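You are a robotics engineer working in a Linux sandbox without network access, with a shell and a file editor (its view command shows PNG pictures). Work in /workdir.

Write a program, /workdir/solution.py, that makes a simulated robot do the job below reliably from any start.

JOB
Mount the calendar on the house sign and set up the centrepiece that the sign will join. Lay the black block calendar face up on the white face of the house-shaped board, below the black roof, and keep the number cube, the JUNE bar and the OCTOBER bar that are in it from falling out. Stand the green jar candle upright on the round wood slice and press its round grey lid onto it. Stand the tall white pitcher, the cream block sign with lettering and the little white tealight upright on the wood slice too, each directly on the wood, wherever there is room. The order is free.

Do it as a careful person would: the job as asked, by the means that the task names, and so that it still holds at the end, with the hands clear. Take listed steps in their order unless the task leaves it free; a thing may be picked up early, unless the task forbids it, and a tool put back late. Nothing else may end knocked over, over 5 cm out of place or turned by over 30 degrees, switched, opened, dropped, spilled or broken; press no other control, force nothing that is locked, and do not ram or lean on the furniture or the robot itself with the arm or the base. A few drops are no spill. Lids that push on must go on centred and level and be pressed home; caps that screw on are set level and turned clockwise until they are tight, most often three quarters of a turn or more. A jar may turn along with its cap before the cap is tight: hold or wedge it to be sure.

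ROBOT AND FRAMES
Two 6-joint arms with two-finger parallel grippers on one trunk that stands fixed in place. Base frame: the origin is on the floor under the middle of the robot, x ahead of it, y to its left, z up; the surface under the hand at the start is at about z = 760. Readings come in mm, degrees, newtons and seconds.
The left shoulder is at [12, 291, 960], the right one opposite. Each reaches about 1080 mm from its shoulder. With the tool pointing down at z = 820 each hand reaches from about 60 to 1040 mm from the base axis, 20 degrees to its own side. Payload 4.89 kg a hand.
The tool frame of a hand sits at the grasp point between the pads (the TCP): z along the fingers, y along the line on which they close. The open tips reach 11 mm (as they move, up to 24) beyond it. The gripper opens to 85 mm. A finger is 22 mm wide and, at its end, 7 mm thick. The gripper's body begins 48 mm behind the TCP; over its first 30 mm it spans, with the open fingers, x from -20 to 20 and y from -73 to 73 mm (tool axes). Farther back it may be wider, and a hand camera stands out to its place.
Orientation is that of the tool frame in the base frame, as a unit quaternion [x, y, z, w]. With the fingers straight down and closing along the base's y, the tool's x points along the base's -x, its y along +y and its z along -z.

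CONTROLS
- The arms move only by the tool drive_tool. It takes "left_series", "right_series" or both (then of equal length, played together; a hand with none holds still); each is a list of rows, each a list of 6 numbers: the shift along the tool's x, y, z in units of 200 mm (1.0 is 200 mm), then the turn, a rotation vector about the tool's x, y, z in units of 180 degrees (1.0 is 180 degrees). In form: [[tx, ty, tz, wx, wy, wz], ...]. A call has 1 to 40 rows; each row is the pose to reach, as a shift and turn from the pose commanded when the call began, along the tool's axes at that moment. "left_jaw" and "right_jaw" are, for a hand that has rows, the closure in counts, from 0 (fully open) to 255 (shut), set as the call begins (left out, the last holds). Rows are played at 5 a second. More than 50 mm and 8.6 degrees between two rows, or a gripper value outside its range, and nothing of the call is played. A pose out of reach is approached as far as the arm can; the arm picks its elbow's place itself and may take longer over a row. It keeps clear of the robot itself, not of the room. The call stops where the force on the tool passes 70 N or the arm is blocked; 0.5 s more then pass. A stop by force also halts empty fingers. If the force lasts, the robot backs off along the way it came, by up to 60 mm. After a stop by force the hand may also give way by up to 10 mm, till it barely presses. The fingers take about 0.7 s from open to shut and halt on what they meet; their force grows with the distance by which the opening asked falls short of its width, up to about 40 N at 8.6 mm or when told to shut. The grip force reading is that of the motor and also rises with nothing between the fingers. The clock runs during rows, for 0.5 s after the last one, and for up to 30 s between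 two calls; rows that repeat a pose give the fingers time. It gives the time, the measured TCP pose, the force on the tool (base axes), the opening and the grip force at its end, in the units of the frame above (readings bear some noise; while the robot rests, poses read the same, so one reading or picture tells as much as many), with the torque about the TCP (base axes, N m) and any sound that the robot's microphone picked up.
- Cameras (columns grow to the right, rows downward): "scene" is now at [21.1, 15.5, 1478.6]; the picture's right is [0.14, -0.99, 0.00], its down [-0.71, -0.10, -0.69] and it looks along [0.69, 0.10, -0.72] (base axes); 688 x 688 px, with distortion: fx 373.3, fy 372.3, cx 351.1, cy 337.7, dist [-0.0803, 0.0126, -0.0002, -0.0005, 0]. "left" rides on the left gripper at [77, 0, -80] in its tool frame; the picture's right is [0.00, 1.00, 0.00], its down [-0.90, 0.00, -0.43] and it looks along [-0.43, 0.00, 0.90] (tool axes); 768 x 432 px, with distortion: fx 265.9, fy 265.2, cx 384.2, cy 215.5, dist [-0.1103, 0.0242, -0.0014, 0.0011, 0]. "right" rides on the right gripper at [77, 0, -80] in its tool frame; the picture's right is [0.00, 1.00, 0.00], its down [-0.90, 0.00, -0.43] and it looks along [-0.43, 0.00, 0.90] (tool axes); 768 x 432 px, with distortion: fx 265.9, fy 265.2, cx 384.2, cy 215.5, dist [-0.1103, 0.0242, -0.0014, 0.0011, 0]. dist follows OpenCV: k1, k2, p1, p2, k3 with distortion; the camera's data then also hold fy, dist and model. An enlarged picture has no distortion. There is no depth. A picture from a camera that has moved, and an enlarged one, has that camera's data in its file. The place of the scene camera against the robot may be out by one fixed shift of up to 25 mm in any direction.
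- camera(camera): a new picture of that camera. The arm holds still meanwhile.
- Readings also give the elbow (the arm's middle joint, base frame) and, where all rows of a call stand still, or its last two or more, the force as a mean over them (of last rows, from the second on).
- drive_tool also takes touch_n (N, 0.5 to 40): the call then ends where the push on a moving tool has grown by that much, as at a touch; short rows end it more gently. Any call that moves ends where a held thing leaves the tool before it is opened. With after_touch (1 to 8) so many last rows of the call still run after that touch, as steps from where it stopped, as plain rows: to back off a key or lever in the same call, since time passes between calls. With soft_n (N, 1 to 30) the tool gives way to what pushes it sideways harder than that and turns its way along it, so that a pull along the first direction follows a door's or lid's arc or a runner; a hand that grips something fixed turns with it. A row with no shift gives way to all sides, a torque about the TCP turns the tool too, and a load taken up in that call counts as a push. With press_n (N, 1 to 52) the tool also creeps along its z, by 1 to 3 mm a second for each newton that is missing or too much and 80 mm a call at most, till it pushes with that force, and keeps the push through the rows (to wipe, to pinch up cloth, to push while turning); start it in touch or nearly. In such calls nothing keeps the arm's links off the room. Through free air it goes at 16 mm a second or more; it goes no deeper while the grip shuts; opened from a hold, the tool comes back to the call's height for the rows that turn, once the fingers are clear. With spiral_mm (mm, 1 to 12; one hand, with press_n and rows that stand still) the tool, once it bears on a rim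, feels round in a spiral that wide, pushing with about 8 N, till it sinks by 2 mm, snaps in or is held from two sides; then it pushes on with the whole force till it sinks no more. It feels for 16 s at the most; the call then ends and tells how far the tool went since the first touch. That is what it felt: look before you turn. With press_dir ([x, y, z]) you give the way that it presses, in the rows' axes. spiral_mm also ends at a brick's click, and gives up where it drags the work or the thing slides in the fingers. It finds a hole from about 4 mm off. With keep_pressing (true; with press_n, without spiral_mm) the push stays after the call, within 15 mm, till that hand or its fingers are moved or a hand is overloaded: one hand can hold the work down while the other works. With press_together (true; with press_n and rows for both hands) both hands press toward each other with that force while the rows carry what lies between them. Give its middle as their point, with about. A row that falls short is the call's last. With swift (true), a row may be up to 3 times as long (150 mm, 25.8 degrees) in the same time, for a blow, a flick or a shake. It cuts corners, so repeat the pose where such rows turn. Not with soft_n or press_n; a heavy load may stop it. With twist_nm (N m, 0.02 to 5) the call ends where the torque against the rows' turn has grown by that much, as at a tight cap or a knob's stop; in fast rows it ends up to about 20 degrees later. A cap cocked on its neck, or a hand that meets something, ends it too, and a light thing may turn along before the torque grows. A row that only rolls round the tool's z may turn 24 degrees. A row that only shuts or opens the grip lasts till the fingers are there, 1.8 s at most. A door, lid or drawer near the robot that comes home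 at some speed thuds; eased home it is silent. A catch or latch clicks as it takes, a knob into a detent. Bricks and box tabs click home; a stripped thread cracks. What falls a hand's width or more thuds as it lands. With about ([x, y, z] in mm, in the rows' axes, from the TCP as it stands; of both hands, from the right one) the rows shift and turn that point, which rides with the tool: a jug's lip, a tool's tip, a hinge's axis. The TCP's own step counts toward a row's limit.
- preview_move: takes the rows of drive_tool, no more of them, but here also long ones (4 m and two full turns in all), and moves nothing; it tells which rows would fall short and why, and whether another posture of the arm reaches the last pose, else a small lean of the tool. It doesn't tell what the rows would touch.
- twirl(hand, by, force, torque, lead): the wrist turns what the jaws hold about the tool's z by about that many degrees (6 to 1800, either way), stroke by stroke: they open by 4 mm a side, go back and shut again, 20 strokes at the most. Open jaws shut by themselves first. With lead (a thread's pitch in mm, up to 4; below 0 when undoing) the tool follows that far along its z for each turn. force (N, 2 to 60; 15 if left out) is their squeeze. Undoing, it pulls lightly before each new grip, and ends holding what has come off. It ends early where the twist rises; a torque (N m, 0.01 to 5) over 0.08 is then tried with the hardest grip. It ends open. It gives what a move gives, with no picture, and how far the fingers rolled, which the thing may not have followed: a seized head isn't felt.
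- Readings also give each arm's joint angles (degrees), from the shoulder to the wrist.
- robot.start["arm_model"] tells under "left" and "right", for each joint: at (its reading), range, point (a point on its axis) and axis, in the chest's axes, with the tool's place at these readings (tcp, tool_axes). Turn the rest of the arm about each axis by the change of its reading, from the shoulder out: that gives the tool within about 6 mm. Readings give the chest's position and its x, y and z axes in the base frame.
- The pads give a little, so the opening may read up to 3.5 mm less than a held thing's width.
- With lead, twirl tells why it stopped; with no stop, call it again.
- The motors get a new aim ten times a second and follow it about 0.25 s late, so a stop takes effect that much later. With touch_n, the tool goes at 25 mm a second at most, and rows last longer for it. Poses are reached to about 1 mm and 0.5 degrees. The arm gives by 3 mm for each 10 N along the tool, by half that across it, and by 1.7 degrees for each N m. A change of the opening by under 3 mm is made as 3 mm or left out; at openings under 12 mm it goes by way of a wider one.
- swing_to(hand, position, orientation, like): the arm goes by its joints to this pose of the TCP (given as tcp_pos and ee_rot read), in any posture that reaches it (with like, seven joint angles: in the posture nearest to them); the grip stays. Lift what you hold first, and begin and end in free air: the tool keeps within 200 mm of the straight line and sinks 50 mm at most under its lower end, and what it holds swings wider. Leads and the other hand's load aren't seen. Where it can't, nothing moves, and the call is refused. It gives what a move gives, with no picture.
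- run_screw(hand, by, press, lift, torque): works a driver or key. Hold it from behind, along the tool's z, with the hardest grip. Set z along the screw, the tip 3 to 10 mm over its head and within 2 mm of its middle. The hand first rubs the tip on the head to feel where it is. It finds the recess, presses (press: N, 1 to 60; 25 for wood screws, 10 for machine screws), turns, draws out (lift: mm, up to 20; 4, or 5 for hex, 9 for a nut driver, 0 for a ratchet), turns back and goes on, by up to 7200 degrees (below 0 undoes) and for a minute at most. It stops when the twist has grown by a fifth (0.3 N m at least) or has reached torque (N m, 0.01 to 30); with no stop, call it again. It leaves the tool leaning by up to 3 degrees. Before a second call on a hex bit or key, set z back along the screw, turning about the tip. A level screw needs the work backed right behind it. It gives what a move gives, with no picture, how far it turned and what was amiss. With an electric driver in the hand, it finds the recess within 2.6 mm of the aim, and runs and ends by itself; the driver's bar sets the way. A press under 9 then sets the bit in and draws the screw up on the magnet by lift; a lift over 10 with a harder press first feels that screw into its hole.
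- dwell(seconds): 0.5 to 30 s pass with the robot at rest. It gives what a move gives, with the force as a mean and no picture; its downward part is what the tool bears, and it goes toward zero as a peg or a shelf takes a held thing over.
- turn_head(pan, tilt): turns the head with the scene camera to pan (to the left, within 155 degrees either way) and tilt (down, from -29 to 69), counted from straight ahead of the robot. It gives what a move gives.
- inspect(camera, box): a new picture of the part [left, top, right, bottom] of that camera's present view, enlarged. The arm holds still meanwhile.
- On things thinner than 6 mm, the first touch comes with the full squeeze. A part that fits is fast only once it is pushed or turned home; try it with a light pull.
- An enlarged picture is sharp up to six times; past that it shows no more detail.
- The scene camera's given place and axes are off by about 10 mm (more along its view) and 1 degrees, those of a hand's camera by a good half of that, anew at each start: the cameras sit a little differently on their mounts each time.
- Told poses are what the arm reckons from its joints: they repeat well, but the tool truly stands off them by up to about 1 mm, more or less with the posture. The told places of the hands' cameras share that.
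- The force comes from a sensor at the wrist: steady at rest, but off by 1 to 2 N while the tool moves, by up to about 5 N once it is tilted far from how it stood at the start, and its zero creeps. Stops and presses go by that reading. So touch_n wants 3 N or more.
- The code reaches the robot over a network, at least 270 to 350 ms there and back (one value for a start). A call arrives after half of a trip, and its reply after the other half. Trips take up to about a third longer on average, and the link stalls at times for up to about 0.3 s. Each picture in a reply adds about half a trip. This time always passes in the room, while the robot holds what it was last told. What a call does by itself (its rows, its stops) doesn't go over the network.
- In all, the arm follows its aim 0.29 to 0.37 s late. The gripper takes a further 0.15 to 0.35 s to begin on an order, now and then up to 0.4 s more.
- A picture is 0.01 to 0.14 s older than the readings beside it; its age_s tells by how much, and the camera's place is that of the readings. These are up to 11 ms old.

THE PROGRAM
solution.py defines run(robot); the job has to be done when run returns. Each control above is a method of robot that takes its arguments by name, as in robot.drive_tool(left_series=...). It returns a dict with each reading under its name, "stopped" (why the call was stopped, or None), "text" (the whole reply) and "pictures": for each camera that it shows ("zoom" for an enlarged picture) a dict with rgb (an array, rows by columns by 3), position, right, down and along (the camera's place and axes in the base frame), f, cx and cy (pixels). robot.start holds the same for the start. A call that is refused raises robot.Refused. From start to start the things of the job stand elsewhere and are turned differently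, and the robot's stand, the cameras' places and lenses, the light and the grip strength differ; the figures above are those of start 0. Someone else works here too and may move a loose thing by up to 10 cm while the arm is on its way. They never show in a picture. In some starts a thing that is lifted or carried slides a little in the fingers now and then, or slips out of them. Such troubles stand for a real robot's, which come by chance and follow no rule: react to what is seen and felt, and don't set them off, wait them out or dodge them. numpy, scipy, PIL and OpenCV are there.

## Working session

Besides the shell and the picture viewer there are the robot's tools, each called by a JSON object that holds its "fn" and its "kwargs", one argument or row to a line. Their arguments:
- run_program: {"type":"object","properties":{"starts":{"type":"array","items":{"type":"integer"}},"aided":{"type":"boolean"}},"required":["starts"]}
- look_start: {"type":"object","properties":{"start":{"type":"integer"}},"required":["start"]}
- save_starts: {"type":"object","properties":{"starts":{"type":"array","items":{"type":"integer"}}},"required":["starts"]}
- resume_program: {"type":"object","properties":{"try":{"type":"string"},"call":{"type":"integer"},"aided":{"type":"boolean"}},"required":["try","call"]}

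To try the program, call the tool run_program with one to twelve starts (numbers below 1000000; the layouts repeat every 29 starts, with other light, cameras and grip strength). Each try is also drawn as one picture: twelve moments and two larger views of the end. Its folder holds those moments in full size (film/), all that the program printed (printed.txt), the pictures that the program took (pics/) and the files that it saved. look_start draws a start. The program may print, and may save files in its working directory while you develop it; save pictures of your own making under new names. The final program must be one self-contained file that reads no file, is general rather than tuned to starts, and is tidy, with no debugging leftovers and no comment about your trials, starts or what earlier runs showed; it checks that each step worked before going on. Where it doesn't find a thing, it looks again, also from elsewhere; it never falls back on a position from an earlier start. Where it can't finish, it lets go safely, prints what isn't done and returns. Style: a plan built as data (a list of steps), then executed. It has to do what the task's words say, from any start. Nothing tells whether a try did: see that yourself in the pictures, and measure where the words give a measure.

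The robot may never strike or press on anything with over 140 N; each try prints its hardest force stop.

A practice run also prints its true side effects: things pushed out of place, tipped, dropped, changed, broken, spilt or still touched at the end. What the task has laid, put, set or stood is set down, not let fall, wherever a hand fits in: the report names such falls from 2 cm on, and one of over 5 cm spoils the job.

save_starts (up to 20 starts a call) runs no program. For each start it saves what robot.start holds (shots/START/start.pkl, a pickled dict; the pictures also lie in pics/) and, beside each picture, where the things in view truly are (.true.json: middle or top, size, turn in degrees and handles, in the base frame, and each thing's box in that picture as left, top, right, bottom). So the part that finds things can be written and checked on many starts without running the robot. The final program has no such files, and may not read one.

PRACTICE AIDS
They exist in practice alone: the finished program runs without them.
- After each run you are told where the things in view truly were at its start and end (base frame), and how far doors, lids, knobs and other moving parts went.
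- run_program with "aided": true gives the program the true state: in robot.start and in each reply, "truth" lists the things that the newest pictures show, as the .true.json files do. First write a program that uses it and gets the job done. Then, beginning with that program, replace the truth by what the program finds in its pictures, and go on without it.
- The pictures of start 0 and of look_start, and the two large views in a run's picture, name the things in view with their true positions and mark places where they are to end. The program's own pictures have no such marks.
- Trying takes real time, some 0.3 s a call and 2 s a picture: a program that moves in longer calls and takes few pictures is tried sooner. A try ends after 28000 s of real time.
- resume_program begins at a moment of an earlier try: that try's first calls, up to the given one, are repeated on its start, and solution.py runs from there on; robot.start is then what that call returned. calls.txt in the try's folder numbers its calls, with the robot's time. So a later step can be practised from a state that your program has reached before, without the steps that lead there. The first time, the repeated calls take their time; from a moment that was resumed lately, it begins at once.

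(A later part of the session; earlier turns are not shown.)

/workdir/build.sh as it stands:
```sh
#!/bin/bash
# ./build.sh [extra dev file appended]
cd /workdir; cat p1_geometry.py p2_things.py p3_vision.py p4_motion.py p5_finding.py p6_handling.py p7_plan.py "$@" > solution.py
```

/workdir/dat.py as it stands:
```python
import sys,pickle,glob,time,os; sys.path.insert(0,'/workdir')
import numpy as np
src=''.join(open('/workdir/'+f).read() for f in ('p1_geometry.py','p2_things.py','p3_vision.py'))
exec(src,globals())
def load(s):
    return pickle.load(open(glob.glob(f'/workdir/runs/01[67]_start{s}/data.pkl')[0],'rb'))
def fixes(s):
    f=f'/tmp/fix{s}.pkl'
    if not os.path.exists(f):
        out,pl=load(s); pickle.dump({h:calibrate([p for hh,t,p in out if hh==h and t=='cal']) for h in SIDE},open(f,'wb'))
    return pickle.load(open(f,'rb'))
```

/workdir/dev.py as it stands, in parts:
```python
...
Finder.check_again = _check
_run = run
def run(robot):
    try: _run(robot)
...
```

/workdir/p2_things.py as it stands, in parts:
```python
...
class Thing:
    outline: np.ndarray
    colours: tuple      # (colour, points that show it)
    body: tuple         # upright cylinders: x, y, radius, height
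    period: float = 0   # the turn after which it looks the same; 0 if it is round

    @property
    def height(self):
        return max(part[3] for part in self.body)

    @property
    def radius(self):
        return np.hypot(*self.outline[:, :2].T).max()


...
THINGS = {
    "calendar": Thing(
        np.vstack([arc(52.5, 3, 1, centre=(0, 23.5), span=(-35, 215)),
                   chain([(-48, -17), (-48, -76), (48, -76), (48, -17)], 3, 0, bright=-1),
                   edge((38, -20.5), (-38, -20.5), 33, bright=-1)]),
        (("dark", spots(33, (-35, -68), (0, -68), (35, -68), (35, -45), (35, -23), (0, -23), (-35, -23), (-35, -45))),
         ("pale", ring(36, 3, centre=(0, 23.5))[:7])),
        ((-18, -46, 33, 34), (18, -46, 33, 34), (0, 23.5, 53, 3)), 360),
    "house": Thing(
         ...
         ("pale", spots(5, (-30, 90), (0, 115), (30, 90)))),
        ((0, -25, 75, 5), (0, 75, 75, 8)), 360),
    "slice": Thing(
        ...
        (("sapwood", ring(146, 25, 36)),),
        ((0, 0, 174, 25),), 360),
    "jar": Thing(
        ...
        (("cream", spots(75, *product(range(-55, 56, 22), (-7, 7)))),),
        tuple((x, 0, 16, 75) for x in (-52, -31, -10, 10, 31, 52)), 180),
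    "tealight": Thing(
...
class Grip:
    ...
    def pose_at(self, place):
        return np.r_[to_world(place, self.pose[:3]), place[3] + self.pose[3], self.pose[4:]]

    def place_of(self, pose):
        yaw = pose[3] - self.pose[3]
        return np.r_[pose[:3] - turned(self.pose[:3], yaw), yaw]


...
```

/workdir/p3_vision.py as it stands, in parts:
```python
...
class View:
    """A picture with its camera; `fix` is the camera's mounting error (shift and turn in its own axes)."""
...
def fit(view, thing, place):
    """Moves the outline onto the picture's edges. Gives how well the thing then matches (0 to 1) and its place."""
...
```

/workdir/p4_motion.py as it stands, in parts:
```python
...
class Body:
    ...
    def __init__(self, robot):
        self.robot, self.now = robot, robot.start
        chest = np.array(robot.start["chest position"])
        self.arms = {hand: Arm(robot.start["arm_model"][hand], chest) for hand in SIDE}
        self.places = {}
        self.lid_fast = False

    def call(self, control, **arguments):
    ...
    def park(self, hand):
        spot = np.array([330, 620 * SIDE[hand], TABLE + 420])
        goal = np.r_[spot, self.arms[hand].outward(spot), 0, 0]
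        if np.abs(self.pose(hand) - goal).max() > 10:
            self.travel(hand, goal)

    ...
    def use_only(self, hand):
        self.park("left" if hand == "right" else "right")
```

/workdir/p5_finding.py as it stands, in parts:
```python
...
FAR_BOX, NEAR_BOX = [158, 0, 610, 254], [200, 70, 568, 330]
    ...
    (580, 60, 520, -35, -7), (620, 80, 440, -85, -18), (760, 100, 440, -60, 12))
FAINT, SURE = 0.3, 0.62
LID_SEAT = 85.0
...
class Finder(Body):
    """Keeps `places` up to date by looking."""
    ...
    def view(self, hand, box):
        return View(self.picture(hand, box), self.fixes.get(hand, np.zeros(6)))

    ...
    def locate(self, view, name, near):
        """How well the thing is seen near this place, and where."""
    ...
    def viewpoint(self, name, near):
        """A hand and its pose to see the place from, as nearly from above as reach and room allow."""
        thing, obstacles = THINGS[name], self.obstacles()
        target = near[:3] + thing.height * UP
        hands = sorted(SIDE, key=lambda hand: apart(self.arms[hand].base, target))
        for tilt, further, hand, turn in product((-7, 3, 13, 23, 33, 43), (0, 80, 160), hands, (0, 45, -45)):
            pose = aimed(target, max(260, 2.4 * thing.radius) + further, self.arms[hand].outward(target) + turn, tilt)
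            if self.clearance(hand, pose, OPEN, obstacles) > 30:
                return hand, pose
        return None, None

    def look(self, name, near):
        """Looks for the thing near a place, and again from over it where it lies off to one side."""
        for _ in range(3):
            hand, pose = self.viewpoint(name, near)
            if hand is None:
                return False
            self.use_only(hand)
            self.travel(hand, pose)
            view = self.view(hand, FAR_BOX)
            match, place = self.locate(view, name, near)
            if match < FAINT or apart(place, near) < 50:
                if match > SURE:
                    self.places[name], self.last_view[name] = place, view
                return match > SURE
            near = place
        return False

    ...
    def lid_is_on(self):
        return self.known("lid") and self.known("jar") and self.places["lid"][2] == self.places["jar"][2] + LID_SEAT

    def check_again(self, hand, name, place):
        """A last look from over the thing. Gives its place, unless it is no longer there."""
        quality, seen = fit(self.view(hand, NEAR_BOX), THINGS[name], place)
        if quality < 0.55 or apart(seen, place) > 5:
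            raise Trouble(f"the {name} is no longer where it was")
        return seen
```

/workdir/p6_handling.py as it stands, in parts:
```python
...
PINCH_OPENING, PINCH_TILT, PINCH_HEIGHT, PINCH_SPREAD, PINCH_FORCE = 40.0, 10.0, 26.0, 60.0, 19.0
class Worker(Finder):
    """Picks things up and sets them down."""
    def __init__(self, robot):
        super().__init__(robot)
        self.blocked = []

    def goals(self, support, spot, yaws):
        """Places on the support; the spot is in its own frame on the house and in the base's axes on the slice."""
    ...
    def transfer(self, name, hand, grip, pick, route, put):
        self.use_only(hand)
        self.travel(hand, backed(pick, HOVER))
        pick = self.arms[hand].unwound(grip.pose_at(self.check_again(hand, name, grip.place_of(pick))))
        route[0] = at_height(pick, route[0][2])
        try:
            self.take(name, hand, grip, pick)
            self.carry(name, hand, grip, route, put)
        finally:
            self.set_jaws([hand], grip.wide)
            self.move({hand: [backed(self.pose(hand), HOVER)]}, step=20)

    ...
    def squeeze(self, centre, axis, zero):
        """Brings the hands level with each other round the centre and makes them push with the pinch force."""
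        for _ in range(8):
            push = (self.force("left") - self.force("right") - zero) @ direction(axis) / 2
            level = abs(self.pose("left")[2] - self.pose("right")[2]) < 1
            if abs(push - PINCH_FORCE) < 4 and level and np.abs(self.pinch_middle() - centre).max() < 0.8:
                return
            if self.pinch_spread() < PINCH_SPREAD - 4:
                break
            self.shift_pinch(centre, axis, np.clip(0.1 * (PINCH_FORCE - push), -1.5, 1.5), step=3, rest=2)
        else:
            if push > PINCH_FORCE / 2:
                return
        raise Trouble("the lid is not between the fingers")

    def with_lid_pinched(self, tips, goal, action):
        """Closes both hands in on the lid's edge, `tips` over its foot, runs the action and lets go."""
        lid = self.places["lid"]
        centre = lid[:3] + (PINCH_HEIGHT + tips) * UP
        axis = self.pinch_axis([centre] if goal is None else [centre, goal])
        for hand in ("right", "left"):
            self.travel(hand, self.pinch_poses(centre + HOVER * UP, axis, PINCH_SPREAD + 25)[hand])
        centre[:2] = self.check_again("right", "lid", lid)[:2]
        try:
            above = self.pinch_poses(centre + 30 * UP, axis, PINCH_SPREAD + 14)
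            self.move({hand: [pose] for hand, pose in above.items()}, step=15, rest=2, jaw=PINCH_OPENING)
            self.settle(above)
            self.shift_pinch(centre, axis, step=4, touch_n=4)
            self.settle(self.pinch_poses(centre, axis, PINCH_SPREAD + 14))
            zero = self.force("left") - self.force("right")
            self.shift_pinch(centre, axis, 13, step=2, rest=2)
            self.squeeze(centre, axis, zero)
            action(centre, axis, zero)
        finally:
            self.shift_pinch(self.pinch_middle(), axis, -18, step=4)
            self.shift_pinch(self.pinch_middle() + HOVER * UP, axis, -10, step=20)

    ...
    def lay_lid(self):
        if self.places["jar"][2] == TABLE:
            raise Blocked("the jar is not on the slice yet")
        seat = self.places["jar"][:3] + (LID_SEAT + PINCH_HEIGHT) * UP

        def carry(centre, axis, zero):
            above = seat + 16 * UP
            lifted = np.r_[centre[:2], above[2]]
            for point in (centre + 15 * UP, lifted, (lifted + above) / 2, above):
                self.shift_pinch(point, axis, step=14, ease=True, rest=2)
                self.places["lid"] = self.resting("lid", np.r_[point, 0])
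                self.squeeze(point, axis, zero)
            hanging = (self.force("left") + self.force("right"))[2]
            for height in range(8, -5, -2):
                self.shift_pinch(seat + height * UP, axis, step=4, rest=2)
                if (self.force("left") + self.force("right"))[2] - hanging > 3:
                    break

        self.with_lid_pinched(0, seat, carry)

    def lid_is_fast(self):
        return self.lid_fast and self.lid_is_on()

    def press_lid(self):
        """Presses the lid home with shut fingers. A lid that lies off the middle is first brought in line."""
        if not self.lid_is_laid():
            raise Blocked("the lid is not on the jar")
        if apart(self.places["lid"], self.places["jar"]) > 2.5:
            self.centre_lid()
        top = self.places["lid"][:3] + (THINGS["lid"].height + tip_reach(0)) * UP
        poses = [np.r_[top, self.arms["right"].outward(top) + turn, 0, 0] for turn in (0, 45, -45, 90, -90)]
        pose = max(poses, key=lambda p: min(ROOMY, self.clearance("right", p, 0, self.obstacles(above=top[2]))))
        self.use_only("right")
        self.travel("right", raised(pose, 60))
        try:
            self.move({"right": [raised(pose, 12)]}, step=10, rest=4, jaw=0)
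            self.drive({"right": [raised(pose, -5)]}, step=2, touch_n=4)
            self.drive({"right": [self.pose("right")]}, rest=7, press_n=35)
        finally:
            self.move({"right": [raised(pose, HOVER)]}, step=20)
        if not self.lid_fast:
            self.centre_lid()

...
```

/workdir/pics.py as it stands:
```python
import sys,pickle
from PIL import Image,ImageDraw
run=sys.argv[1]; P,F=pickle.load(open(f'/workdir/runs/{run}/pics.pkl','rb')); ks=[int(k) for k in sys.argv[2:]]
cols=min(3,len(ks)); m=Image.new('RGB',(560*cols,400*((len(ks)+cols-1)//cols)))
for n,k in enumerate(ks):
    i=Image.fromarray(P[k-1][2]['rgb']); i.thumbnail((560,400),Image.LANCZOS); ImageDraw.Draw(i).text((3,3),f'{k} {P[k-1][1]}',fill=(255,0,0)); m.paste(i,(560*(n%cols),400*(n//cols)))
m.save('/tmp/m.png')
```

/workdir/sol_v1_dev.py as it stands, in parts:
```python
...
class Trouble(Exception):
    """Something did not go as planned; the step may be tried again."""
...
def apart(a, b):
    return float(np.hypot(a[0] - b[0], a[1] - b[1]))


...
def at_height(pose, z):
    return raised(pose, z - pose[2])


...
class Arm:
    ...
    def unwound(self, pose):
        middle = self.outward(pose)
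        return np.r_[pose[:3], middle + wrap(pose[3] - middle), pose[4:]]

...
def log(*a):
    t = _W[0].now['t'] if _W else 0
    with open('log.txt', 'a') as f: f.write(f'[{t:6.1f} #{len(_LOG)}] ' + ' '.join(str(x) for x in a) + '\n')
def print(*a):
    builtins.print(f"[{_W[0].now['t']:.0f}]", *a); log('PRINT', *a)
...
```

```bash
cd /workdir && grep -E "locate|check|TRANSFER|PRINT" runs/018_start0/log.txt | head -70
```

```text
[  73.2 #41] locate pitcher pic 18 0.07 [1004.8  -73.2  760.   104.6] near [865.  21. 760. 305.]
[  76.0 #43] locate pitcher pic 19 0.17 [1127.   201.4  760.    13.8] near [1093.  186.  760.  250.]
[  78.9 #45] locate pitcher pic 20 0.23 [1123.3  485.9  760.   182. ] near [1087.  447.  760.  320.]
[  81.0 #47] locate pitcher pic 21 0.13 [1100.9  553.1  760.   304.8] near [1123.3  485.9  760.   182. ]
[ 100.2 #56] locate pitcher pic 25 0.07 [1005.4  -73.   760.   104.4] near [865.  21. 760. 305.]
[ 103.1 #58] locate pitcher pic 26 0.15 [1126.3  228.8  760.   325. ] near [1093.  183.  760.  255.]
[ 105.5 #60] locate pitcher pic 27 0.28 [1123.6  443.1  760.   180.9] near [1087.  351.  760.  315.]
[ 107.8 #62] locate pitcher pic 28 0.17 [1102.3  533.6  760.   309.8] near [1123.6  443.1  760.   180.9]
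[ 115.8 #65] locate pitcher pic 29 0.04 [ 583.2 -484.   760.    15.8] near [ 500. -600.  760.    0.]
[ 119.8 #67] locate pitcher pic 30 0.06 [ 597.9 -325.7  760.    40.3] near [ 500. -360.  760.    0.]
[ 122.8 #69] locate pitcher pic 31 0.07 [ 578.4 -209.4  760.   309.4] near [ 500. -120.  760.    0.]
[ 131.6 #72] locate pitcher pic 32 0.02 [514.5 257.9 760.    0.4] near [500. 120. 760.   0.]
[ 135.6 #74] locate pitcher pic 33 0.40 [552.3 417.  760.  339.2] near [500. 360. 760.   0.]
[ 137.6 #76] locate pitcher pic 34 0.61 [551.3 416.9 760.  340.6] near [552.3 417.  760.  339.2]
[ 153.6 #85] locate slice pic 38 0.85 [619.4 -30.4 760.  270.2] near [610. -45. 760. 185.]
[ 158.4 #87] locate house pic 39 0.60 [ 962.  -137.6  760.   257.1] near [ 961. -135.  760.  260.]
[ 174.8 #90] locate calendar pic 40 0.53 [953.2  69.6 760.  213.3] near [913.  78. 785. 215.]
[ 184.5 #93] locate jar pic 41 0.94 [ 649.3 -290.7  760.     0. ] near [ 619. -285.  785.    0.]
[ 196.0 #96] locate sign pic 42 0.04 [827.2 254.7 760.  105.3] near [859. 279. 765.  95.]
[ 203.9 #99] locate sign pic 43 0.74 [ 633.7 -417.7  760.   149.2] near [ 568. -387.  760.  150.]
[ 205.8 #101] locate sign pic 44 0.75 [ 633.2 -417.7  760.   149.3] near [ 633.7 -417.7  760.   149.2]
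[ 209.2 #103] locate lid pic 45 0.60 [ 509.6 -290.5  760.     0. ] near [ 436. -261.  845.    0.]
[ 211.3 #105] locate lid pic 46 0.66 [ 509.4 -290.9  760.     0. ] near [ 509.6 -290.5  760.     0. ]
[ 214.5 #107] locate tealight pic 47 0.60 [ 738.4 -255.6  760.     0. ] near [ 733. -258.  760.    0.]
[ 217.0 #109] locate house pic 48 0.61 [ 962.3 -137.4  760.   257.1] near [ 962.  -137.6  760.   257.1]
[ 226.8 #112] locate calendar pic 49 0.56 [953.7  70.  760.  213.1] near [953.2  69.6 760.  213.3]
[ 226.8 #112] TRANSFER calendar right [924.2 105.7 792.3  33.1  30.    0. ] -> [ 919.2 -133.   797.3   77.1   30.     0. ] w 51 z 45
[ 238.0 #115] check calendar pic 50 0.67 [-1.3  0.4  0.   0.3]
[ 260.8 #125] PRINT lay the calendar on the house sign: stopped in row 8 (right hand): the held thing left the tool; the commanded pose is now the measured one
[ 263.2 #127] locate house pic 51 0.58 [ 962.9 -137.4  760.   257.1] near [ 962.3 -137.4  760.   257.1]
[ 265.7 #129] locate calendar pic 52 0.47 [953.9 -18.3 760.  230.2] near [ 962.8  -33.4  760.  -125. ]
[ 265.7 #129] TRANSFER calendar right [916.2   8.3 792.1  50.2  20.    0. ] -> [ 920.2 -131.3  797.1   77.1   20.     0. ] w 51 z 45
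[ 268.7 #131] check calendar pic 53 0.57 [0.3 0.9 0.  0.1]
[ 299.3 #143] locate house pic 54 0.58 [ 962.2 -137.4  760.   257.1] near [ 962.9 -137.4  760.   257.1]
[ 301.4 #145] locate calendar pic 55 0.50 [ 964.9 -139.2  765.   256.3] near [ 965.9 -137.8  765.  -102.9]
[ 304.9 #147] locate slice pic 56 0.87 [619.5 -30.3 760.  269.9] near [619.4 -30.4 760.  270.2]
[ 308.6 #149] locate sign pic 57 0.75 [ 633.3 -417.5  760.   149.2] near [ 633.2 -417.7  760.   149.3]
[ 308.6 #149] TRANSFER sign right [ 633.3 -417.5  818.6  -30.8    0.     0. ] -> [537.5  -8.3 843.6 -90.    0.    0. ] w 25 z 45
[ 310.9 #151] check sign pic 58 0.94 [-0.   0.1  0.   0. ]
[ 345.1 #164] locate slice pic 59 0.80 [619.1 -30.2 760.  270.2] near [619.5 -30.3 760.  269.9]
[ 347.3 #166] locate sign pic 60 0.76 [536.8  -8.9 785.   90.1] near [ 537.5   -8.5  785.  -269.8]
[ 349.5 #168] locate slice pic 61 0.81 [619.2 -30.  760.  270.2] near [619.1 -30.2 760.  270.2]
[ 352.7 #170] locate tealight pic 62 0.69 [ 738.4 -255.5  760.     0. ] near [ 738.4 -255.6  760.     0. ]
[ 352.7 #170] TRANSFER tealight right [ 738.4 -255.5  786.5   45.     0.     0. ] -> [ 554.2 -118.   811.5   75.     0.     0. ] w 38 z 45
[ 355.8 #172] check tealight pic 63 0.98 [-0.3 -0.6  0.   0. ]
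[ 381.2 #182] locate slice pic 64 0.81 [619.2 -29.9 760.  270.2] near [619.2 -30.  760.  270.2]
[ 383.6 #184] locate tealight pic 65 0.84 [ 553.7 -116.9  785.     0. ] near [ 553.7 -118.1  785.    75. ]
[ 385.9 #186] locate slice pic 66 0.81 [619.4 -30.2 760.  270.1] near [619.2 -29.9 760.  270.2]
[ 388.9 #188] locate jar pic 67 0.94 [ 649.3 -290.5  760.     0. ] near [ 649.3 -290.7  760.     0. ]
[ 388.9 #188] TRANSFER jar right [ 649.3 -338.5  849.4    0.     0.     0. ] -> [ 654.4 -150.2  874.4   -0.     0.     0. ] w 5 z 45
[ 391.1 #190] check jar pic 68 1.00 [-0.3 -0.3  0.   0. ]
[ 417.1 #200] locate slice pic 69 0.67 [619.1 -30.2 760.  270.1] near [619.4 -30.2 760.  270.1]
[ 419.3 #202] locate jar pic 70 0.91 [ 655.1 -103.7  785.     0. ] near [ 655.5 -102.   785.    -0.1]
[ 421.0 #204] locate jar pic 71 0.91 [ 654.9 -104.   785.     0. ] near [ 655.1 -103.7  785.     0. ]
[ 424.9 #206] locate lid pic 72 0.74 [ 509.2 -290.8  760.     0. ] near [ 509.4 -290.9  760.     0. ]
[ 434.2 #209] check lid pic 73 0.87 [ 0.2 -0.7  0.   0. ]
[ 498.7 #240] locate lid pic 74 0.83 [ 654.4 -103.9  870.     0. ] near [ 654.9 -104.   870.     0. ]
[ 500.4 #242] locate lid pic 75 0.85 [ 654.7 -103.7  870.     0. ] near [ 654.4 -103.9  870.     0. ]
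[ 502.5 #244] locate slice pic 76 0.61 [619.4 -30.4 760.  270.2] near [619.1 -30.2 760.  270.1]
[ 510.9 #247] locate pitcher pic 77 0.61 [551.7 417.  760.  340.6] near [551.3 416.9 760.  340.6]
[ 510.9 #247] TRANSFER pitcher left [ 509.2  431.9 1005.    70.6    0.    -6. ] -> [ 622.5   71.4 1030.    45.     0.    -6. ] w 7 z 45
[ 514.4 #249] check pitcher pic 78 0.66 [3.3 2.5 0.  1.3]
[ 549.8 #261] locate slice pic 79 0.17 [619.3 -33.9 760.  119.4] near [619.4 -30.4 760.  270.2]
[ 568.3 #270] locate slice pic 83 0.31 [619.6 -30.1 760.  269.3] near [610. -45. 760. 355.]
[ 577.0 #273] locate slice pic 84 0.01 [778.2 368.1 760.   66.3] near [787. 246. 760. 170.]
[ 580.7 #275] locate slice pic 85 0.00 [1163.7  398.8  760.   200.2] near [1147.  387.  760.  130.]
[ 598.2 #284] locate slice pic 89 0.20 [619.7 -33.5 760.  118.7] near [607. -45. 760. 200.]
[ 607.1 #287] locate slice pic 90 0.01 [778.3 368.1 760.   68.7] near [787. 246. 760. 170.]
[ 610.8 #289] locate slice pic 91 0.00 [1165.4  399.1  760.   201.1] near [1147.  384.  760.  130.]
[ 617.9 #292] locate slice pic 92 0.01 [ 509.2 -722.9  760.   219.2] near [ 500. -600.  760.    0.]
```

```bash
cd /workdir && cat > replay.py <<'EOF'
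"""replay.py RUN [maxpic]: rerun locate / check on logged pictures with the current code"""
import sys,re,pickle,numpy as np
src=''.join(open('/workdir/'+f).read() for f in ('p1_geometry.py','p2_things.py','p3_vision.py','p4_motion.py','p5_finding.py'))
exec(src,globals()); np.set_printoptions(precision=1,suppress=True,linewidth=200)
run=sys.argv[1]; P,F=pickle.load(open(f'runs/{run}/pics.pkl','rb')); mx=int(sys.argv[2]) if len(sys.argv)>2 else 999
f=Finder.__new__(Finder); f.places={}
arr=lambda s:np.array([float(x) for x in s.split()])
for l in open(f'runs/{run}/log.txt'):
    m=re.search(r'locate (\w+) pic (\d+) ([\d.]+) \[(.*?)\] near \[(.*?)\]',l)
    if m:
        n,k=m[1],int(m[2])
        if k>mx: break
        _,h,p=P[k-1]; q,pl=f.locate(View(p,F[h]),n,arr(m[5]))
        print(n,k,m[3],'->',f'{q:.2f}',pl,'old',arr(m[4]))
        if q>SURE: f.places[n]=pl
    m=re.search(r'check (\w+) pic (\d+) ([\d.]+)',l)
    if m:
        n,k=m[1],int(m[2]); _,h,p=P[k-1]; q,pl=fit(View(p,F[h]),THINGS[n],f.places[n]); print('   check',n,k,m[3],'->',f'{q:.2f}',pl-f.places[n])
EOF
python replay.py 018_start0 92 > /tmp/r0.txt & python replay.py 018_start1 95 > /tmp/r1.txt; wait; cat /tmp/r0.txt | cut -c1-110; echo; cat /tmp/r1.txt | cut -c1-110
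```

```text
pitcher 18 0.07 -> 0.17 [1004.8  -73.2  760.   104.6] old [1004.8  -73.2  760.   104.6]
pitcher 19 0.17 -> 0.32 [1127.   201.4  760.    13.8] old [1127.   201.4  760.    13.8]
pitcher 20 0.23 -> 0.43 [1123.3  485.9  760.   182. ] old [1123.3  485.9  760.   182. ]
pitcher 21 0.13 -> 0.29 [1077.9  553.6  760.   300.9] old [1100.9  553.1  760.   304.8]
pitcher 25 0.07 -> 0.19 [997.7  53.5 760.  188.6] old [1005.4  -73.   760.   104.4]
pitcher 26 0.15 -> 0.29 [1126.4  207.4  760.    13.6] old [1126.3  228.8  760.   325. ]
pitcher 27 0.28 -> 0.51 [1123.6  443.1  760.   180.9] old [1123.6  443.1  760.   180.9]
pitcher 28 0.17 -> 0.35 [1102.4  533.6  760.   309.8] old [1102.3  533.6  760.   309.8]
pitcher 29 0.04 -> 0.14 [ 583.2 -484.   760.    15.8] old [ 583.2 -484.   760.    15.8]
pitcher 30 0.06 -> 0.17 [ 576.9 -329.8  760.    27.7] old [ 597.9 -325.7  760.    40.3]
pitcher 31 0.07 -> 0.20 [ 578.4 -209.4  760.   309.4] old [ 578.4 -209.4  760.   309.4]
pitcher 32 0.02 -> 0.00 [500. 120. 760.   0.] old [514.5 257.9 760.    0.4]
pitcher 33 0.40 -> 0.69 [552.3 417.  760.  339.2] old [552.3 417.  760.  339.2]
pitcher 34 0.61 -> 0.83 [551.3 417.  760.  340.6] old [551.3 416.9 760.  340.6]
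slice 38 0.85 -> 0.93 [619.4 -30.4 760.  270.2] old [619.4 -30.4 760.  270.2]
house 39 0.60 -> 0.79 [ 962.  -137.6  760.   257.1] old [ 962.  -137.6  760.   257.1]
calendar 40 0.53 -> 0.69 [953.2  69.6 760.  213.3] old [953.2  69.6 760.  213.3]
jar 41 0.94 -> 1.00 [ 649.3 -290.7  760.     0. ] old [ 649.3 -290.7  760.     0. ]
sign 42 0.04 -> 0.17 [827.2 254.7 760.  105.3] old [827.2 254.7 760.  105.3]
sign 43 0.74 -> 0.96 [ 633.7 -417.7  760.   149.2] old [ 633.7 -417.7  760.   149.2]
sign 44 0.75 -> 0.97 [ 633.3 -417.8  760.   149.2] old [ 633.2 -417.7  760.   149.3]
lid 45 0.60 -> 0.88 [ 509.6 -290.5  760.     0. ] old [ 509.6 -290.5  760.     0. ]
lid 46 0.66 -> 0.90 [ 509.4 -290.9  760.     0. ] old [ 509.4 -290.9  760.     0. ]
tealight 47 0.60 -> 0.70 [ 738.4 -255.6  760.     0. ] old [ 738.4 -255.6  760.     0. ]
house 48 0.61 -> 0.80 [ 962.4 -137.5  760.   257.1] old [ 962.3 -137.4  760.   257.1]
calendar 49 0.56 -> 0.73 [953.7  70.1 760.  213.1] old [953.7  70.  760.  213.1]
   check calendar 50 0.67 -> 0.66 [-1.3  0.3  0.   0.3]
house 51 0.58 -> 0.76 [ 962.8 -137.4  760.   257.1] old [ 962.9 -137.4  760.   257.1]
calendar 52 0.47 -> 0.70 [953.8 -18.3 760.  230.2] old [953.9 -18.3 760.  230.2]
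   check calendar 53 0.57 -> 0.49 [0.4 0.9 0.  0.2]
house 54 0.58 -> 0.68 [ 962.2 -137.3  760.   257. ] old [ 962.2 -137.4  760.   257.1]
calendar 55 0.50 -> 0.68 [ 964.8 -139.3  765.   256.2] old [ 964.9 -139.2  765.   256.3]
slice 56 0.87 -> 0.95 [619.5 -30.4 760.  270. ] old [619.5 -30.3 760.  269.9]
sign 57 0.75 -> 0.97 [ 633.3 -417.5  760.   149.2] old [ 633.3 -417.5  760.   149.2]
   check sign 58 0.94 -> 0.95 [-0.   0.1  0.   0. ]
slice 59 0.80 -> 0.91 [619.1 -30.1 760.  270.3] old [619.1 -30.2 760.  270.2]
sign 60 0.76 -> 0.99 [536.8  -8.9 785.   90.1] old [536.8  -8.9 785.   90.1]
slice 61 0.81 -> 0.93 [619.3 -30.  760.  270.2] old [619.2 -30.  760.  270.2]
tealight 62 0.69 -> 0.90 [ 738.4 -255.5  760.     0. ] old [ 738.4 -255.5  760.     0. ]
   check tealight 63 0.98 -> 0.97 [-0.3 -0.6  0.   0. ]
slice 64 0.81 -> 0.95 [619.3 -29.8 760.  270.1] old [619.2 -29.9 760.  270.2]
tealight 65 0.84 -> 0.99 [ 553.7 -116.9  785.     0. ] old [ 553.7 -116.9  785.     0. ]
slice 66 0.81 -> 0.93 [619.4 -30.2 760.  270.1] old [619.4 -30.2 760.  270.1]
jar 67 0.94 -> 1.00 [ 649.2 -290.5  760.     0. ] old [ 649.3 -290.5  760.     0. ]
   check jar 68 1.00 -> 0.98 [-0.4 -0.2  0.   0. ]
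slice 69 0.67 -> 0.84 [619.1 -30.2 760.  270. ] old [619.1 -30.2 760.  270.1]
jar 70 0.91 -> 0.99 [ 655.1 -103.7  785.     0. ] old [ 655.1 -103.7  785.     0. ]
jar 71 0.91 -> 0.98 [ 654.9 -104.   785.     0. ] old [ 654.9 -104.   785.     0. ]
lid 72 0.74 -> 0.93 [ 509.2 -290.9  760.     0. ] old [ 509.2 -290.8  760.     0. ]
   check lid 73 0.87 -> 0.74 [ 0.1 -0.7  0.   0. ]
lid 74 0.83 -> 0.98 [ 654.4 -103.9  870.     0. ] old [ 654.4 -103.9  870.     0. ]
lid 75 0.85 -> 0.99 [ 654.7 -103.7  870.     0. ] old [ 654.7 -103.7  870.     0. ]
slice 76 0.61 -> 0.94 [619.5 -30.4 760.  270.1] old [619.4 -30.4 760.  270.2]
pitcher 77 0.61 -> 0.81 [551.9 416.9 760.  338.8] old [551.7 417.  760.  340.6]
   check pitcher 78 0.66 -> 0.62 [3.1 2.4 0.  3. ]
slice 79 0.17 -> 0.55 [619.2 -30.5 760.  270.4] old [619.3 -33.9 760.  119.4]
slice 83 0.31 -> 0.60 [619.6 -30.2 760.  269.8] old [619.6 -30.1 760.  269.3]
slice 84 0.01 -> 0.04 [778.4 368.  760.   66.8] old [778.2 368.1 760.   66.3]
slice 85 0.00 -> 0.01 [1163.7  398.8  760.   200.2] old [1163.7  398.8  760.   200.2]
slice 89 0.20 -> 0.34 [617.6 -33.4 760.  281.7] old [619.7 -33.5 760.  118.7]
slice 90 0.01 -> 0.04 [779.  368.1 760.   69.5] old [778.3 368.1 760.   68.7]
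slice 91 0.00 -> 0.01 [1165.4  399.1  760.   201.1] old [1165.4  399.1  760.   201.1]
slice 92 0.01 -> 0.08 [ 495.1 -720.8  760.    65.1] old [ 509.2 -722.9  760.   219.2]

pitcher 18 0.03 -> 0.11 [1015.7   86.2  760.   288.1] old [1015.7   86.2  760.   288.1]
pitcher 19 0.13 -> 0.23 [1072.9  -49.2  760.   175.7] old [1072.9  -49.2  760.   175.7]
pitcher 20 0.11 -> 0.24 [1054.1   85.7  760.   219.3] old [1054.1   85.7  760.   219.3]
pitcher 24 0.04 -> 0.17 [1018.4   88.4  760.   289.5] old [1018.4   88.4  760.   289.5]
pitcher 25 0.13 -> 0.29 [1062.4  -54.1  760.   182. ] old [1062.4  -54.1  760.   182. ]
pitcher 26 0.20 -> 0.33 [1142.5  477.3  760.   335.5] old [1163.7  493.3  760.   346.6]
pitcher 27 0.14 -> 0.31 [1184.7  401.4  760.    20.9] old [1184.5  402.1  760.    21.1]
pitcher 28 0.02 -> 0.09 [ 578.9 -482.5  760.   324.2] old [ 592.8 -525.5  760.   315.4]
pitcher 29 0.02 -> 0.12 [ 623.  -304.7  760.    34.3] old [ 572.4 -358.9  760.   342. ]
pitcher 30 0.02 -> 0.12 [ 607.6 -179.3  760.   310.8] old [ 607.4 -179.3  760.   310.7]
pitcher 31 0.01 -> 0.05 [531.5 188.3 760.  165.5] old [531.5 188.3 760.  165.5]
pitcher 32 0.03 -> 0.23 [599.2 424.8 760.  145. ] old [598.9 424.6 760.  150.3]
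pitcher 33 0.31 -> 0.49 [602.  497.7 760.  214.7] old [602.  497.7 760.  214.7]
pitcher 34 0.44 -> 0.62 [681.8 450.1 760.   93.4] old [681.8 450.  760.   93.2]
pitcher 35 0.57 -> 0.80 [679.4 451.3 760.   97.8] old [679.3 451.4 760.   97.9]
slice 39 0.84 -> 0.91 [669.7  20.3 760.  269.5] old [669.7  20.3 760.  269.5]
house 40 0.76 -> 0.96 [1014.3  -86.4  760.   257.2] old [1014.5  -86.4  760.   257.3]
calendar 41 0.52 -> 0.73 [998.6 103.5 760.  221.7] old [998.6 103.5 760.  221.7]
calendar 42 0.55 -> 0.79 [998.4 103.  760.  222.2] old [998.4 103.1 760.  222.2]
jar 43 0.93 -> 1.00 [ 699.5 -239.5  760.     0. ] old [ 699.5 -239.5  760.     0. ]
sign 44 0.02 -> 0.05 [859.3 460.2 760.   87.5] old [868.8 328.1 760.   97.4]
sign 45 0.03 -> 0.17 [1167.7  295.2  760.   164.9] old [1167.7  295.2  760.   164.9]
sign 46 0.00 -> 0.02 [933.  334.6 760.   75.7] old [798.5 320.1 760.   93.7]
sign 50 0.02 -> 0.13 [1158.   278.2  760.   164.9] old [1158.   278.2  760.   164.9]
sign 51 0.02 -> 0.06 [866.9 328.  760.   97.4] old [866.9 328.  760.   97.4]
sign 52 0.00 -> 0.05 [932.4 334.9 760.   76.1] old [798.1 322.2 760.   93.5]
sign 53 0.36 -> 0.68 [ 637.4 -460.   760.    22.6] old [ 637.2 -460.   760.    22.6]
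sign 54 0.70 -> 0.97 [ 654.9 -451.9  760.    22.4] old [ 654.9 -452.   760.    22.3]
lid 58 0.60 -> 0.82 [ 560.4 -239.8  760.     0. ] old [ 560.4 -239.8  760.     0. ]
lid 59 0.76 -> 0.96 [ 560.1 -239.7  760.     0. ] old [ 560.1 -239.7  760.     0. ]
tealight 60 0.72 -> 0.85 [ 827.2 -190.2  760.     0. ] old [ 827.2 -190.2  760.     0. ]
house 61 0.75 -> 0.94 [1014.6  -86.6  760.   257.3] old [1014.5  -86.6  760.   257.2]
calendar 62 0.57 -> 0.83 [998.5 103.4 760.  222.3] old [998.5 103.4 760.  222.3]
   check calendar 63 0.79 -> 0.74 [-0.1  0.4  0.  -0.2]
house 64 0.75 -> 0.95 [1014.9  -86.5  760.   257.3] old [1015.   -86.5  760.   257.3]
calendar 65 0.62 -> 0.76 [710.3  19.4 785.  210.3] old [710.3  19.4 785.  210.2]
   check calendar 66 0.81 -> 0.73 [0.  0.7 0.  0.5]
house 67 0.73 -> 0.88 [1015.   -86.6  760.   257.2] old [1015.   -86.5  760.   257.2]
calendar 68 0.60 -> 0.82 [1017.9  -87.1  765.   256. ] old [1017.9  -87.   765.   256. ]
slice 69 0.85 -> 0.92 [670.2  20.4 760.  269.7] old [670.1  20.5 760.  269.5]
sign 70 0.69 -> 0.97 [ 654.9 -451.9  760.    22.4] old [ 654.8 -451.9  760.    22.4]
   check sign 71 1.00 -> 0.97 [0.1 0.1 0.  0. ]
slice 72 0.80 -> 0.89 [669.9  20.2 760.  269.5] old [669.9  20.3 760.  269.5]
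sign 73 0.86 -> 0.99 [588.4  41.7 785.   89.9] old [588.4  41.7 785.   89.9]
slice 74 0.82 -> 0.93 [670.2  20.4 760.  269.7] old [670.1  20.4 760.  269.6]
tealight 75 0.72 -> 0.89 [ 827.2 -190.6  760.     0. ] old [ 827.2 -190.6  760.     0. ]
   check tealight 76 1.00 -> 0.97 [ 0.8 -0.4  0.   0. ]
slice 77 0.81 -> 0.93 [670.   20.2 760.  269.5] old [670.   20.3 760.  269.6]
tealight 78 0.81 -> 0.94 [ 805.3 -262.7  760.     0. ] old [ 805.3 -262.7  760.     0. ]
tealight 79 0.72 -> 0.87 [ 805.4 -262.8  760.     0. ] old [ 805.4 -262.7  760.     0. ]
   check tealight 80 0.85 -> 0.84 [-0.4 -0.5  0.   0. ]
slice 81 0.80 -> 0.91 [670.1  20.3 760.  269.5] old [670.1  20.3 760.  269.5]
tealight 82 0.86 -> 0.99 [605.2 -68.7 785.    0. ] old [605.2 -68.7 785.    0. ]
slice 83 0.80 -> 0.91 [670.   20.2 760.  269.5] old [670.   20.2 760.  269.5]
jar 84 0.95 -> 1.00 [ 699.9 -239.5  760.     0. ] old [ 699.9 -239.6  760.     0. ]
   check jar 85 1.00 -> 0.99 [0.3 0.  0.  0. ]
slice 86 0.66 -> 0.80 [670.   20.3 760.  269.5] old [670.   20.2 760.  269.5]
jar 87 0.92 -> 0.99 [704.3 -53.2 785.    0. ] old [704.3 -53.3 785.    0. ]
jar 88 0.93 -> 0.99 [704.3 -53.1 785.    0. ] old [704.3 -53.2 785.    0. ]
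lid 89 0.81 -> 0.96 [ 559.9 -239.9  760.     0. ] old [ 559.9 -239.9  760.     0. ]
   check lid 90 0.84 -> 0.76 [-0.1  0.1  0.   0. ]
lid 91 0.88 -> 1.00 [703.9 -52.8 870.    0. ] old [703.9 -52.8 870.    0. ]
lid 92 0.87 -> 0.99 [704.  -52.6 870.    0. ] old [704.  -52.6 870.    0. ]
slice 93 0.64 -> 0.92 [670.   20.5 760.  269.5] old [670.1  20.4 760.  269.6]
pitcher 94 0.60 -> 0.81 [678.3 451.8 760.   98.3] old [678.3 451.8 760.   98.3]
   check pitcher 95 0.67 -> 0.58 [3.6 2.5 0.  1.1]
```

```bash
cd /workdir && (python /tmp/t7.py 0 tealight sign lid > /tmp/a0.txt & python /tmp/t7.py 1 tealight sign lid > /tmp/a1.txt; wait; cat /tmp/a0.txt /tmp/a1.txt); python pics.py 018_start0 47 62 79 83 53 27
```

```text
tealight true [0.75, 0.78, 0.89, 0.9, 0.92, 0.93] err [ 0.45  0.52 -0.  ] [0.63 0.7  0.  ]
    far  (0.47, 0.25, 8, 23, 'lid', [-135.0, -397.0], 143) (0.45, 0.37, 0, 22, 'sign', [-33.0, -278.0], 161)
    near (0.68, 0.46, 4, 22, 'jar', [199.0, -92.0], 10) (0.64, 0.46, 4, 11, 'calendar', [209.0, -78.0], 10)
sign true [0.96, 0.97, 0.97, 0.97, 0.97, 0.98] err [ 0.07 -0.08 -0.08] [0.26 0.74 0.24]
    far  (0.67, 0.26, 8, 22, 'jar', [-83.0, -455.0], 43) (0.62, 0.29, 8, 21, 'tealight', [-81.0, -498.0], 27)
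    near (0.68, 0.51, 0, 22, 'sign', [28.0, -397.0], 17) (0.66, 0.47, 8, 24, 'sign', [-106.0, -504.0], 13)
lid true [0.91, 0.94, 0.95, 0.96, 0.97, 0.98] err [ 0.39 -0.22 -0.  ] [0.39 0.27 0.  ]
    far  (0.44, 0.41, 2, 24, 'sign', [196.0, -559.0], 428) (0.44, 0.29, 8, 22, 'jar', [144.0, -454.0], 320)
    near (0.62, 0.4, 6, 22, 'jar', [-99.0, -261.0], 11) (0.61, 0.25, 0, 22, 'sign', [-101.0, -266.0], 11)
tealight true [0.85, 0.89, 0.9, 0.91, 0.94, 0.95] err [ 0.08 -0.2  -0.  ] [0.52 0.62 0.  ]
    far  (0.59, 0.3, 11, 10, 'slice', [152.0, -193.0], 26) (0.49, 0.24, 5, 23, 'lid', [-70.0, -369.0], 239)
    near (0.56, 0.38, 9, 10, 'slice', [112.0, -198.0], 11) (0.5, 0.39, 5, 21, 'tealight', [104.0, -195.0], 15)
sign true [0.95, 0.96, 0.97, 0.97, 0.97, 0.97] err [-0.45 -0.5  -0.02] [0.33 0.28 0.43]
    far  (0.6, 0.24, 1, 20, 'jar', [-21.0, -447.0], 26) (0.52, 0.28, 1, 20, 'jar', [-11.0, -443.0], 29)
    near (0.87, 0.58, 11, 22, 'jar', [-44.0, -441.0], 5) (0.87, 0.42, 11, 22, 'jar', [-60.0, -448.0], 12)
lid true [0.91, 0.95, 0.95, 0.95, 0.96, 0.98] err [ 0.31  0.18 -0.  ] [0.42 0.3  0.  ]
    far  (0.4, 0.25, 1, 22, 'sign', [148.0, -459.0], 325) (0.34, 0.35, 1, 20, 'jar', [146.0, -459.0], 325)
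    near (0.75, 0.35, 1, 22, 'sign', [-101.0, -265.0], 10) (0.67, 0.3, 7, 22, 'jar', [-98.0, -262.0], 12)
```

View /tmp/m.png

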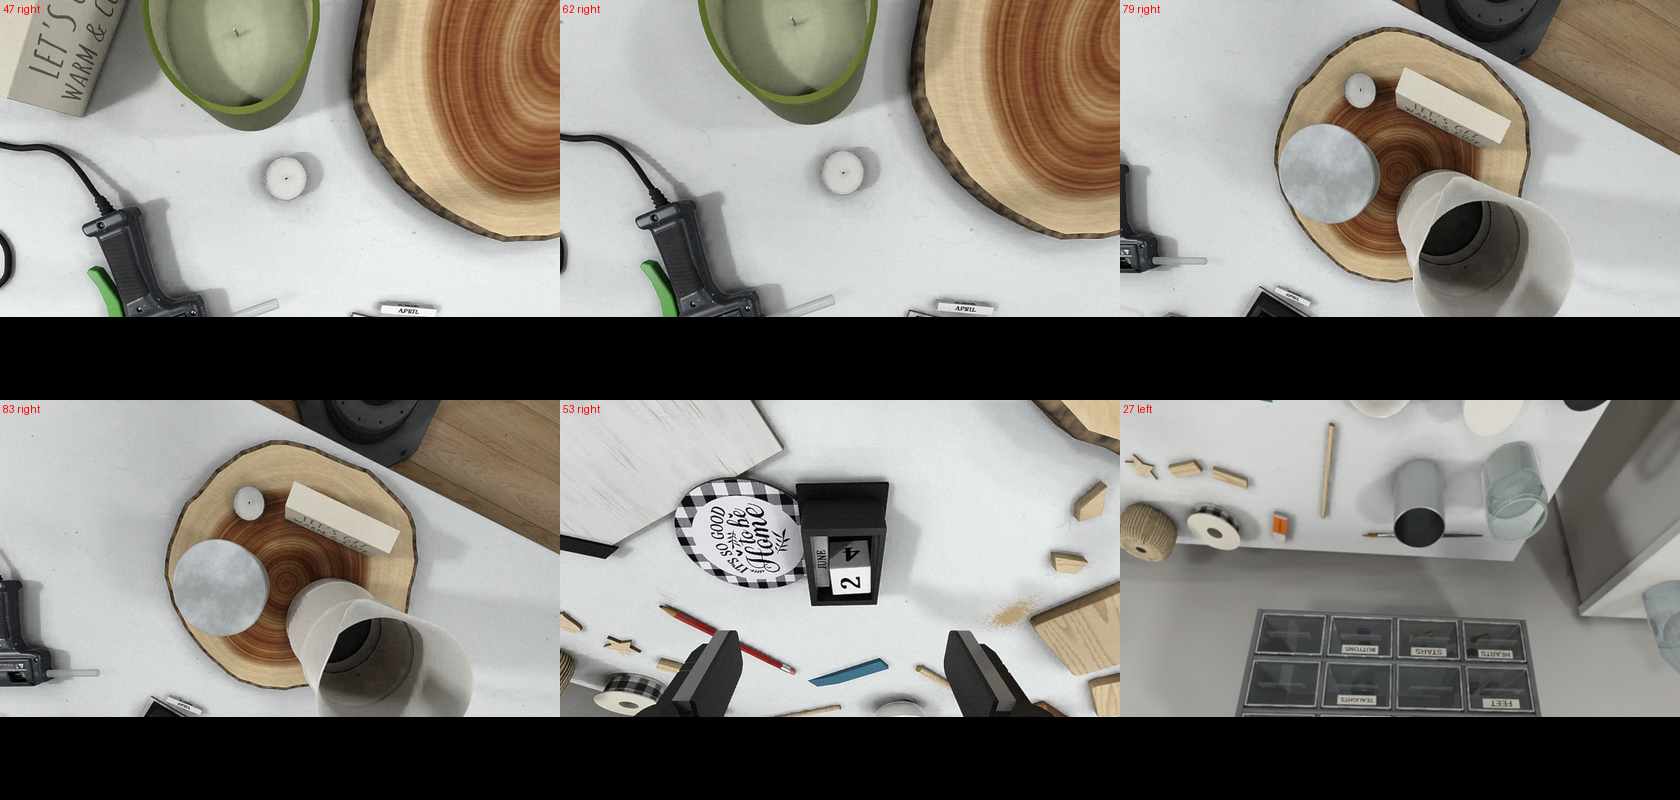

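```bash
cd /workdir && python - <<'EOF'
def sub(f,a,b,n=1):
    p=open(f).read(); assert p.count(a)>=1,(f,a); open(f,'w').write(p.replace(a,b))
sub('p2_things.py',"    period: float = 0   # the turn after which it looks the same; 0 if it is round\n",
"    period: float = 0   # the turn after which it looks the same; 0 if it is round\n    sure: float = 0.6   # the match that tells it from other things\n")
sub('p2_things.py',"(0, 23.5, 53, 3)), 360),","(0, 23.5, 53, 3)), 360, 0.45),")
sub('p2_things.py',"(0, 75, 75, 8)), 360),","(0, 75, 75, 8)), 360, 0.45),")
sub('p2_things.py',"((0, 0, 174, 25),), 360),","((0, 0, 174, 25),), 360, 0.45),")
sub('p2_things.py',"31, 52)), 180),","31, 52)), 180, 0.72),")
sub('p5_finding.py',"FAINT, SURE = 0.3, 0.62","FAINT = 0.3")
sub('p5_finding.py',"""                if match > SURE:
                    self.places[name], self.last_view[name] = place, view
                return match > SURE
""","""                found = match > THINGS[name].sure
                if found:
                    self.places[name], self.last_view[name] = place, view
                return found
""")
sub('p5_finding.py',"""        \"\"\"A last look from over the thing. Gives its place, unless it is no longer there.\"\"\"
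        quality, seen = fit(self.view(hand, NEAR_BOX), THINGS[name], place)
        if quality < 0.55 or apart(seen, place) > 5:
            raise Trouble(f"the {name} is no longer where it was")
        return seen
""","""        \"\"\"A last look from over the thing, which someone may have moved meanwhile.\"\"\"
        match, seen = fit(self.view(hand, NEAR_BOX), THINGS[name], place)
        if match < FAINT or apart(seen, place) > 7:
            raise Trouble(f"the {name} is no longer where it was")
""")
sub('p5_finding.py',"key=lambda hand: apart(self.arms[hand].base, target))","key=lambda hand: apart(self.arms[hand].base, target) - 150 * (hand == self.at_work))")
sub('p4_motion.py',"        self.lid_fast = False\n","        self.at_work = None\n        self.lid_fast = False\n")
sub('p4_motion.py',"""        self.park("left" if hand == "right" else "right")
""","""        self.park("left" if hand == "right" else "right")
        self.at_work = hand
""")
sub('p6_handling.py',"""        pick = self.arms[hand].unwound(grip.pose_at(self.check_again(hand, name, grip.place_of(pick))))
        route[0] = at_height(pick, route[0][2])
""","""        self.check_again(hand, name, self.places[name])
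""")
sub('p6_handling.py',"""        centre[:2] = self.check_again("right", "lid", lid)[:2]
""","""        self.check_again("right", "lid", lid)
""")
sub('p6_handling.py',"np.clip(0.1 * (PINCH_FORCE - push), -1.5, 1.5)","np.clip(0.18 * (PINCH_FORCE - push), -2.5, 2.5)")
sub('p6_handling.py',"        self.blocked = []\n","        self.blocked = []\n        self.lid_pressed = False\n")
sub('p6_handling.py',"return self.lid_fast and self.lid_is_on()","return self.lid_pressed and self.lid_fast and self.lid_is_on()")
sub('p6_handling.py',"rest=7, press_n=35)\n","rest=7, press_n=35)\n            self.lid_pressed = True\n")
sub('p6_handling.py',"""        self.with_lid_pinched(0, seat, carry)""","""        self.lid_pressed = False
        self.with_lid_pinched(0, seat, carry)""")
p=open('dev.py').read()
p=p.replace("_run = run\n",'''def _take(self, name, hand, grip, pick, f=Worker.take):
    sj = self.set_jaws
    def spy(hands, opening):
        q, p = fit(self.view(hand, [100, 60, 668, 432]), THINGS[name], self.places[name]); log('atgrip', name, 'pic', len(_PICS), f'{q:.2f}', p - self.places[name])
        sj(hands, opening)
    self.set_jaws = spy
    try: return f(self, name, hand, grip, pick)
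    finally: del self.set_jaws
Worker.take = _take
_run = run
''')
open('dev.py','w').write(p)
EOF
./build.sh dev.py && python -c "import solution"
```

```text
(no output)
```

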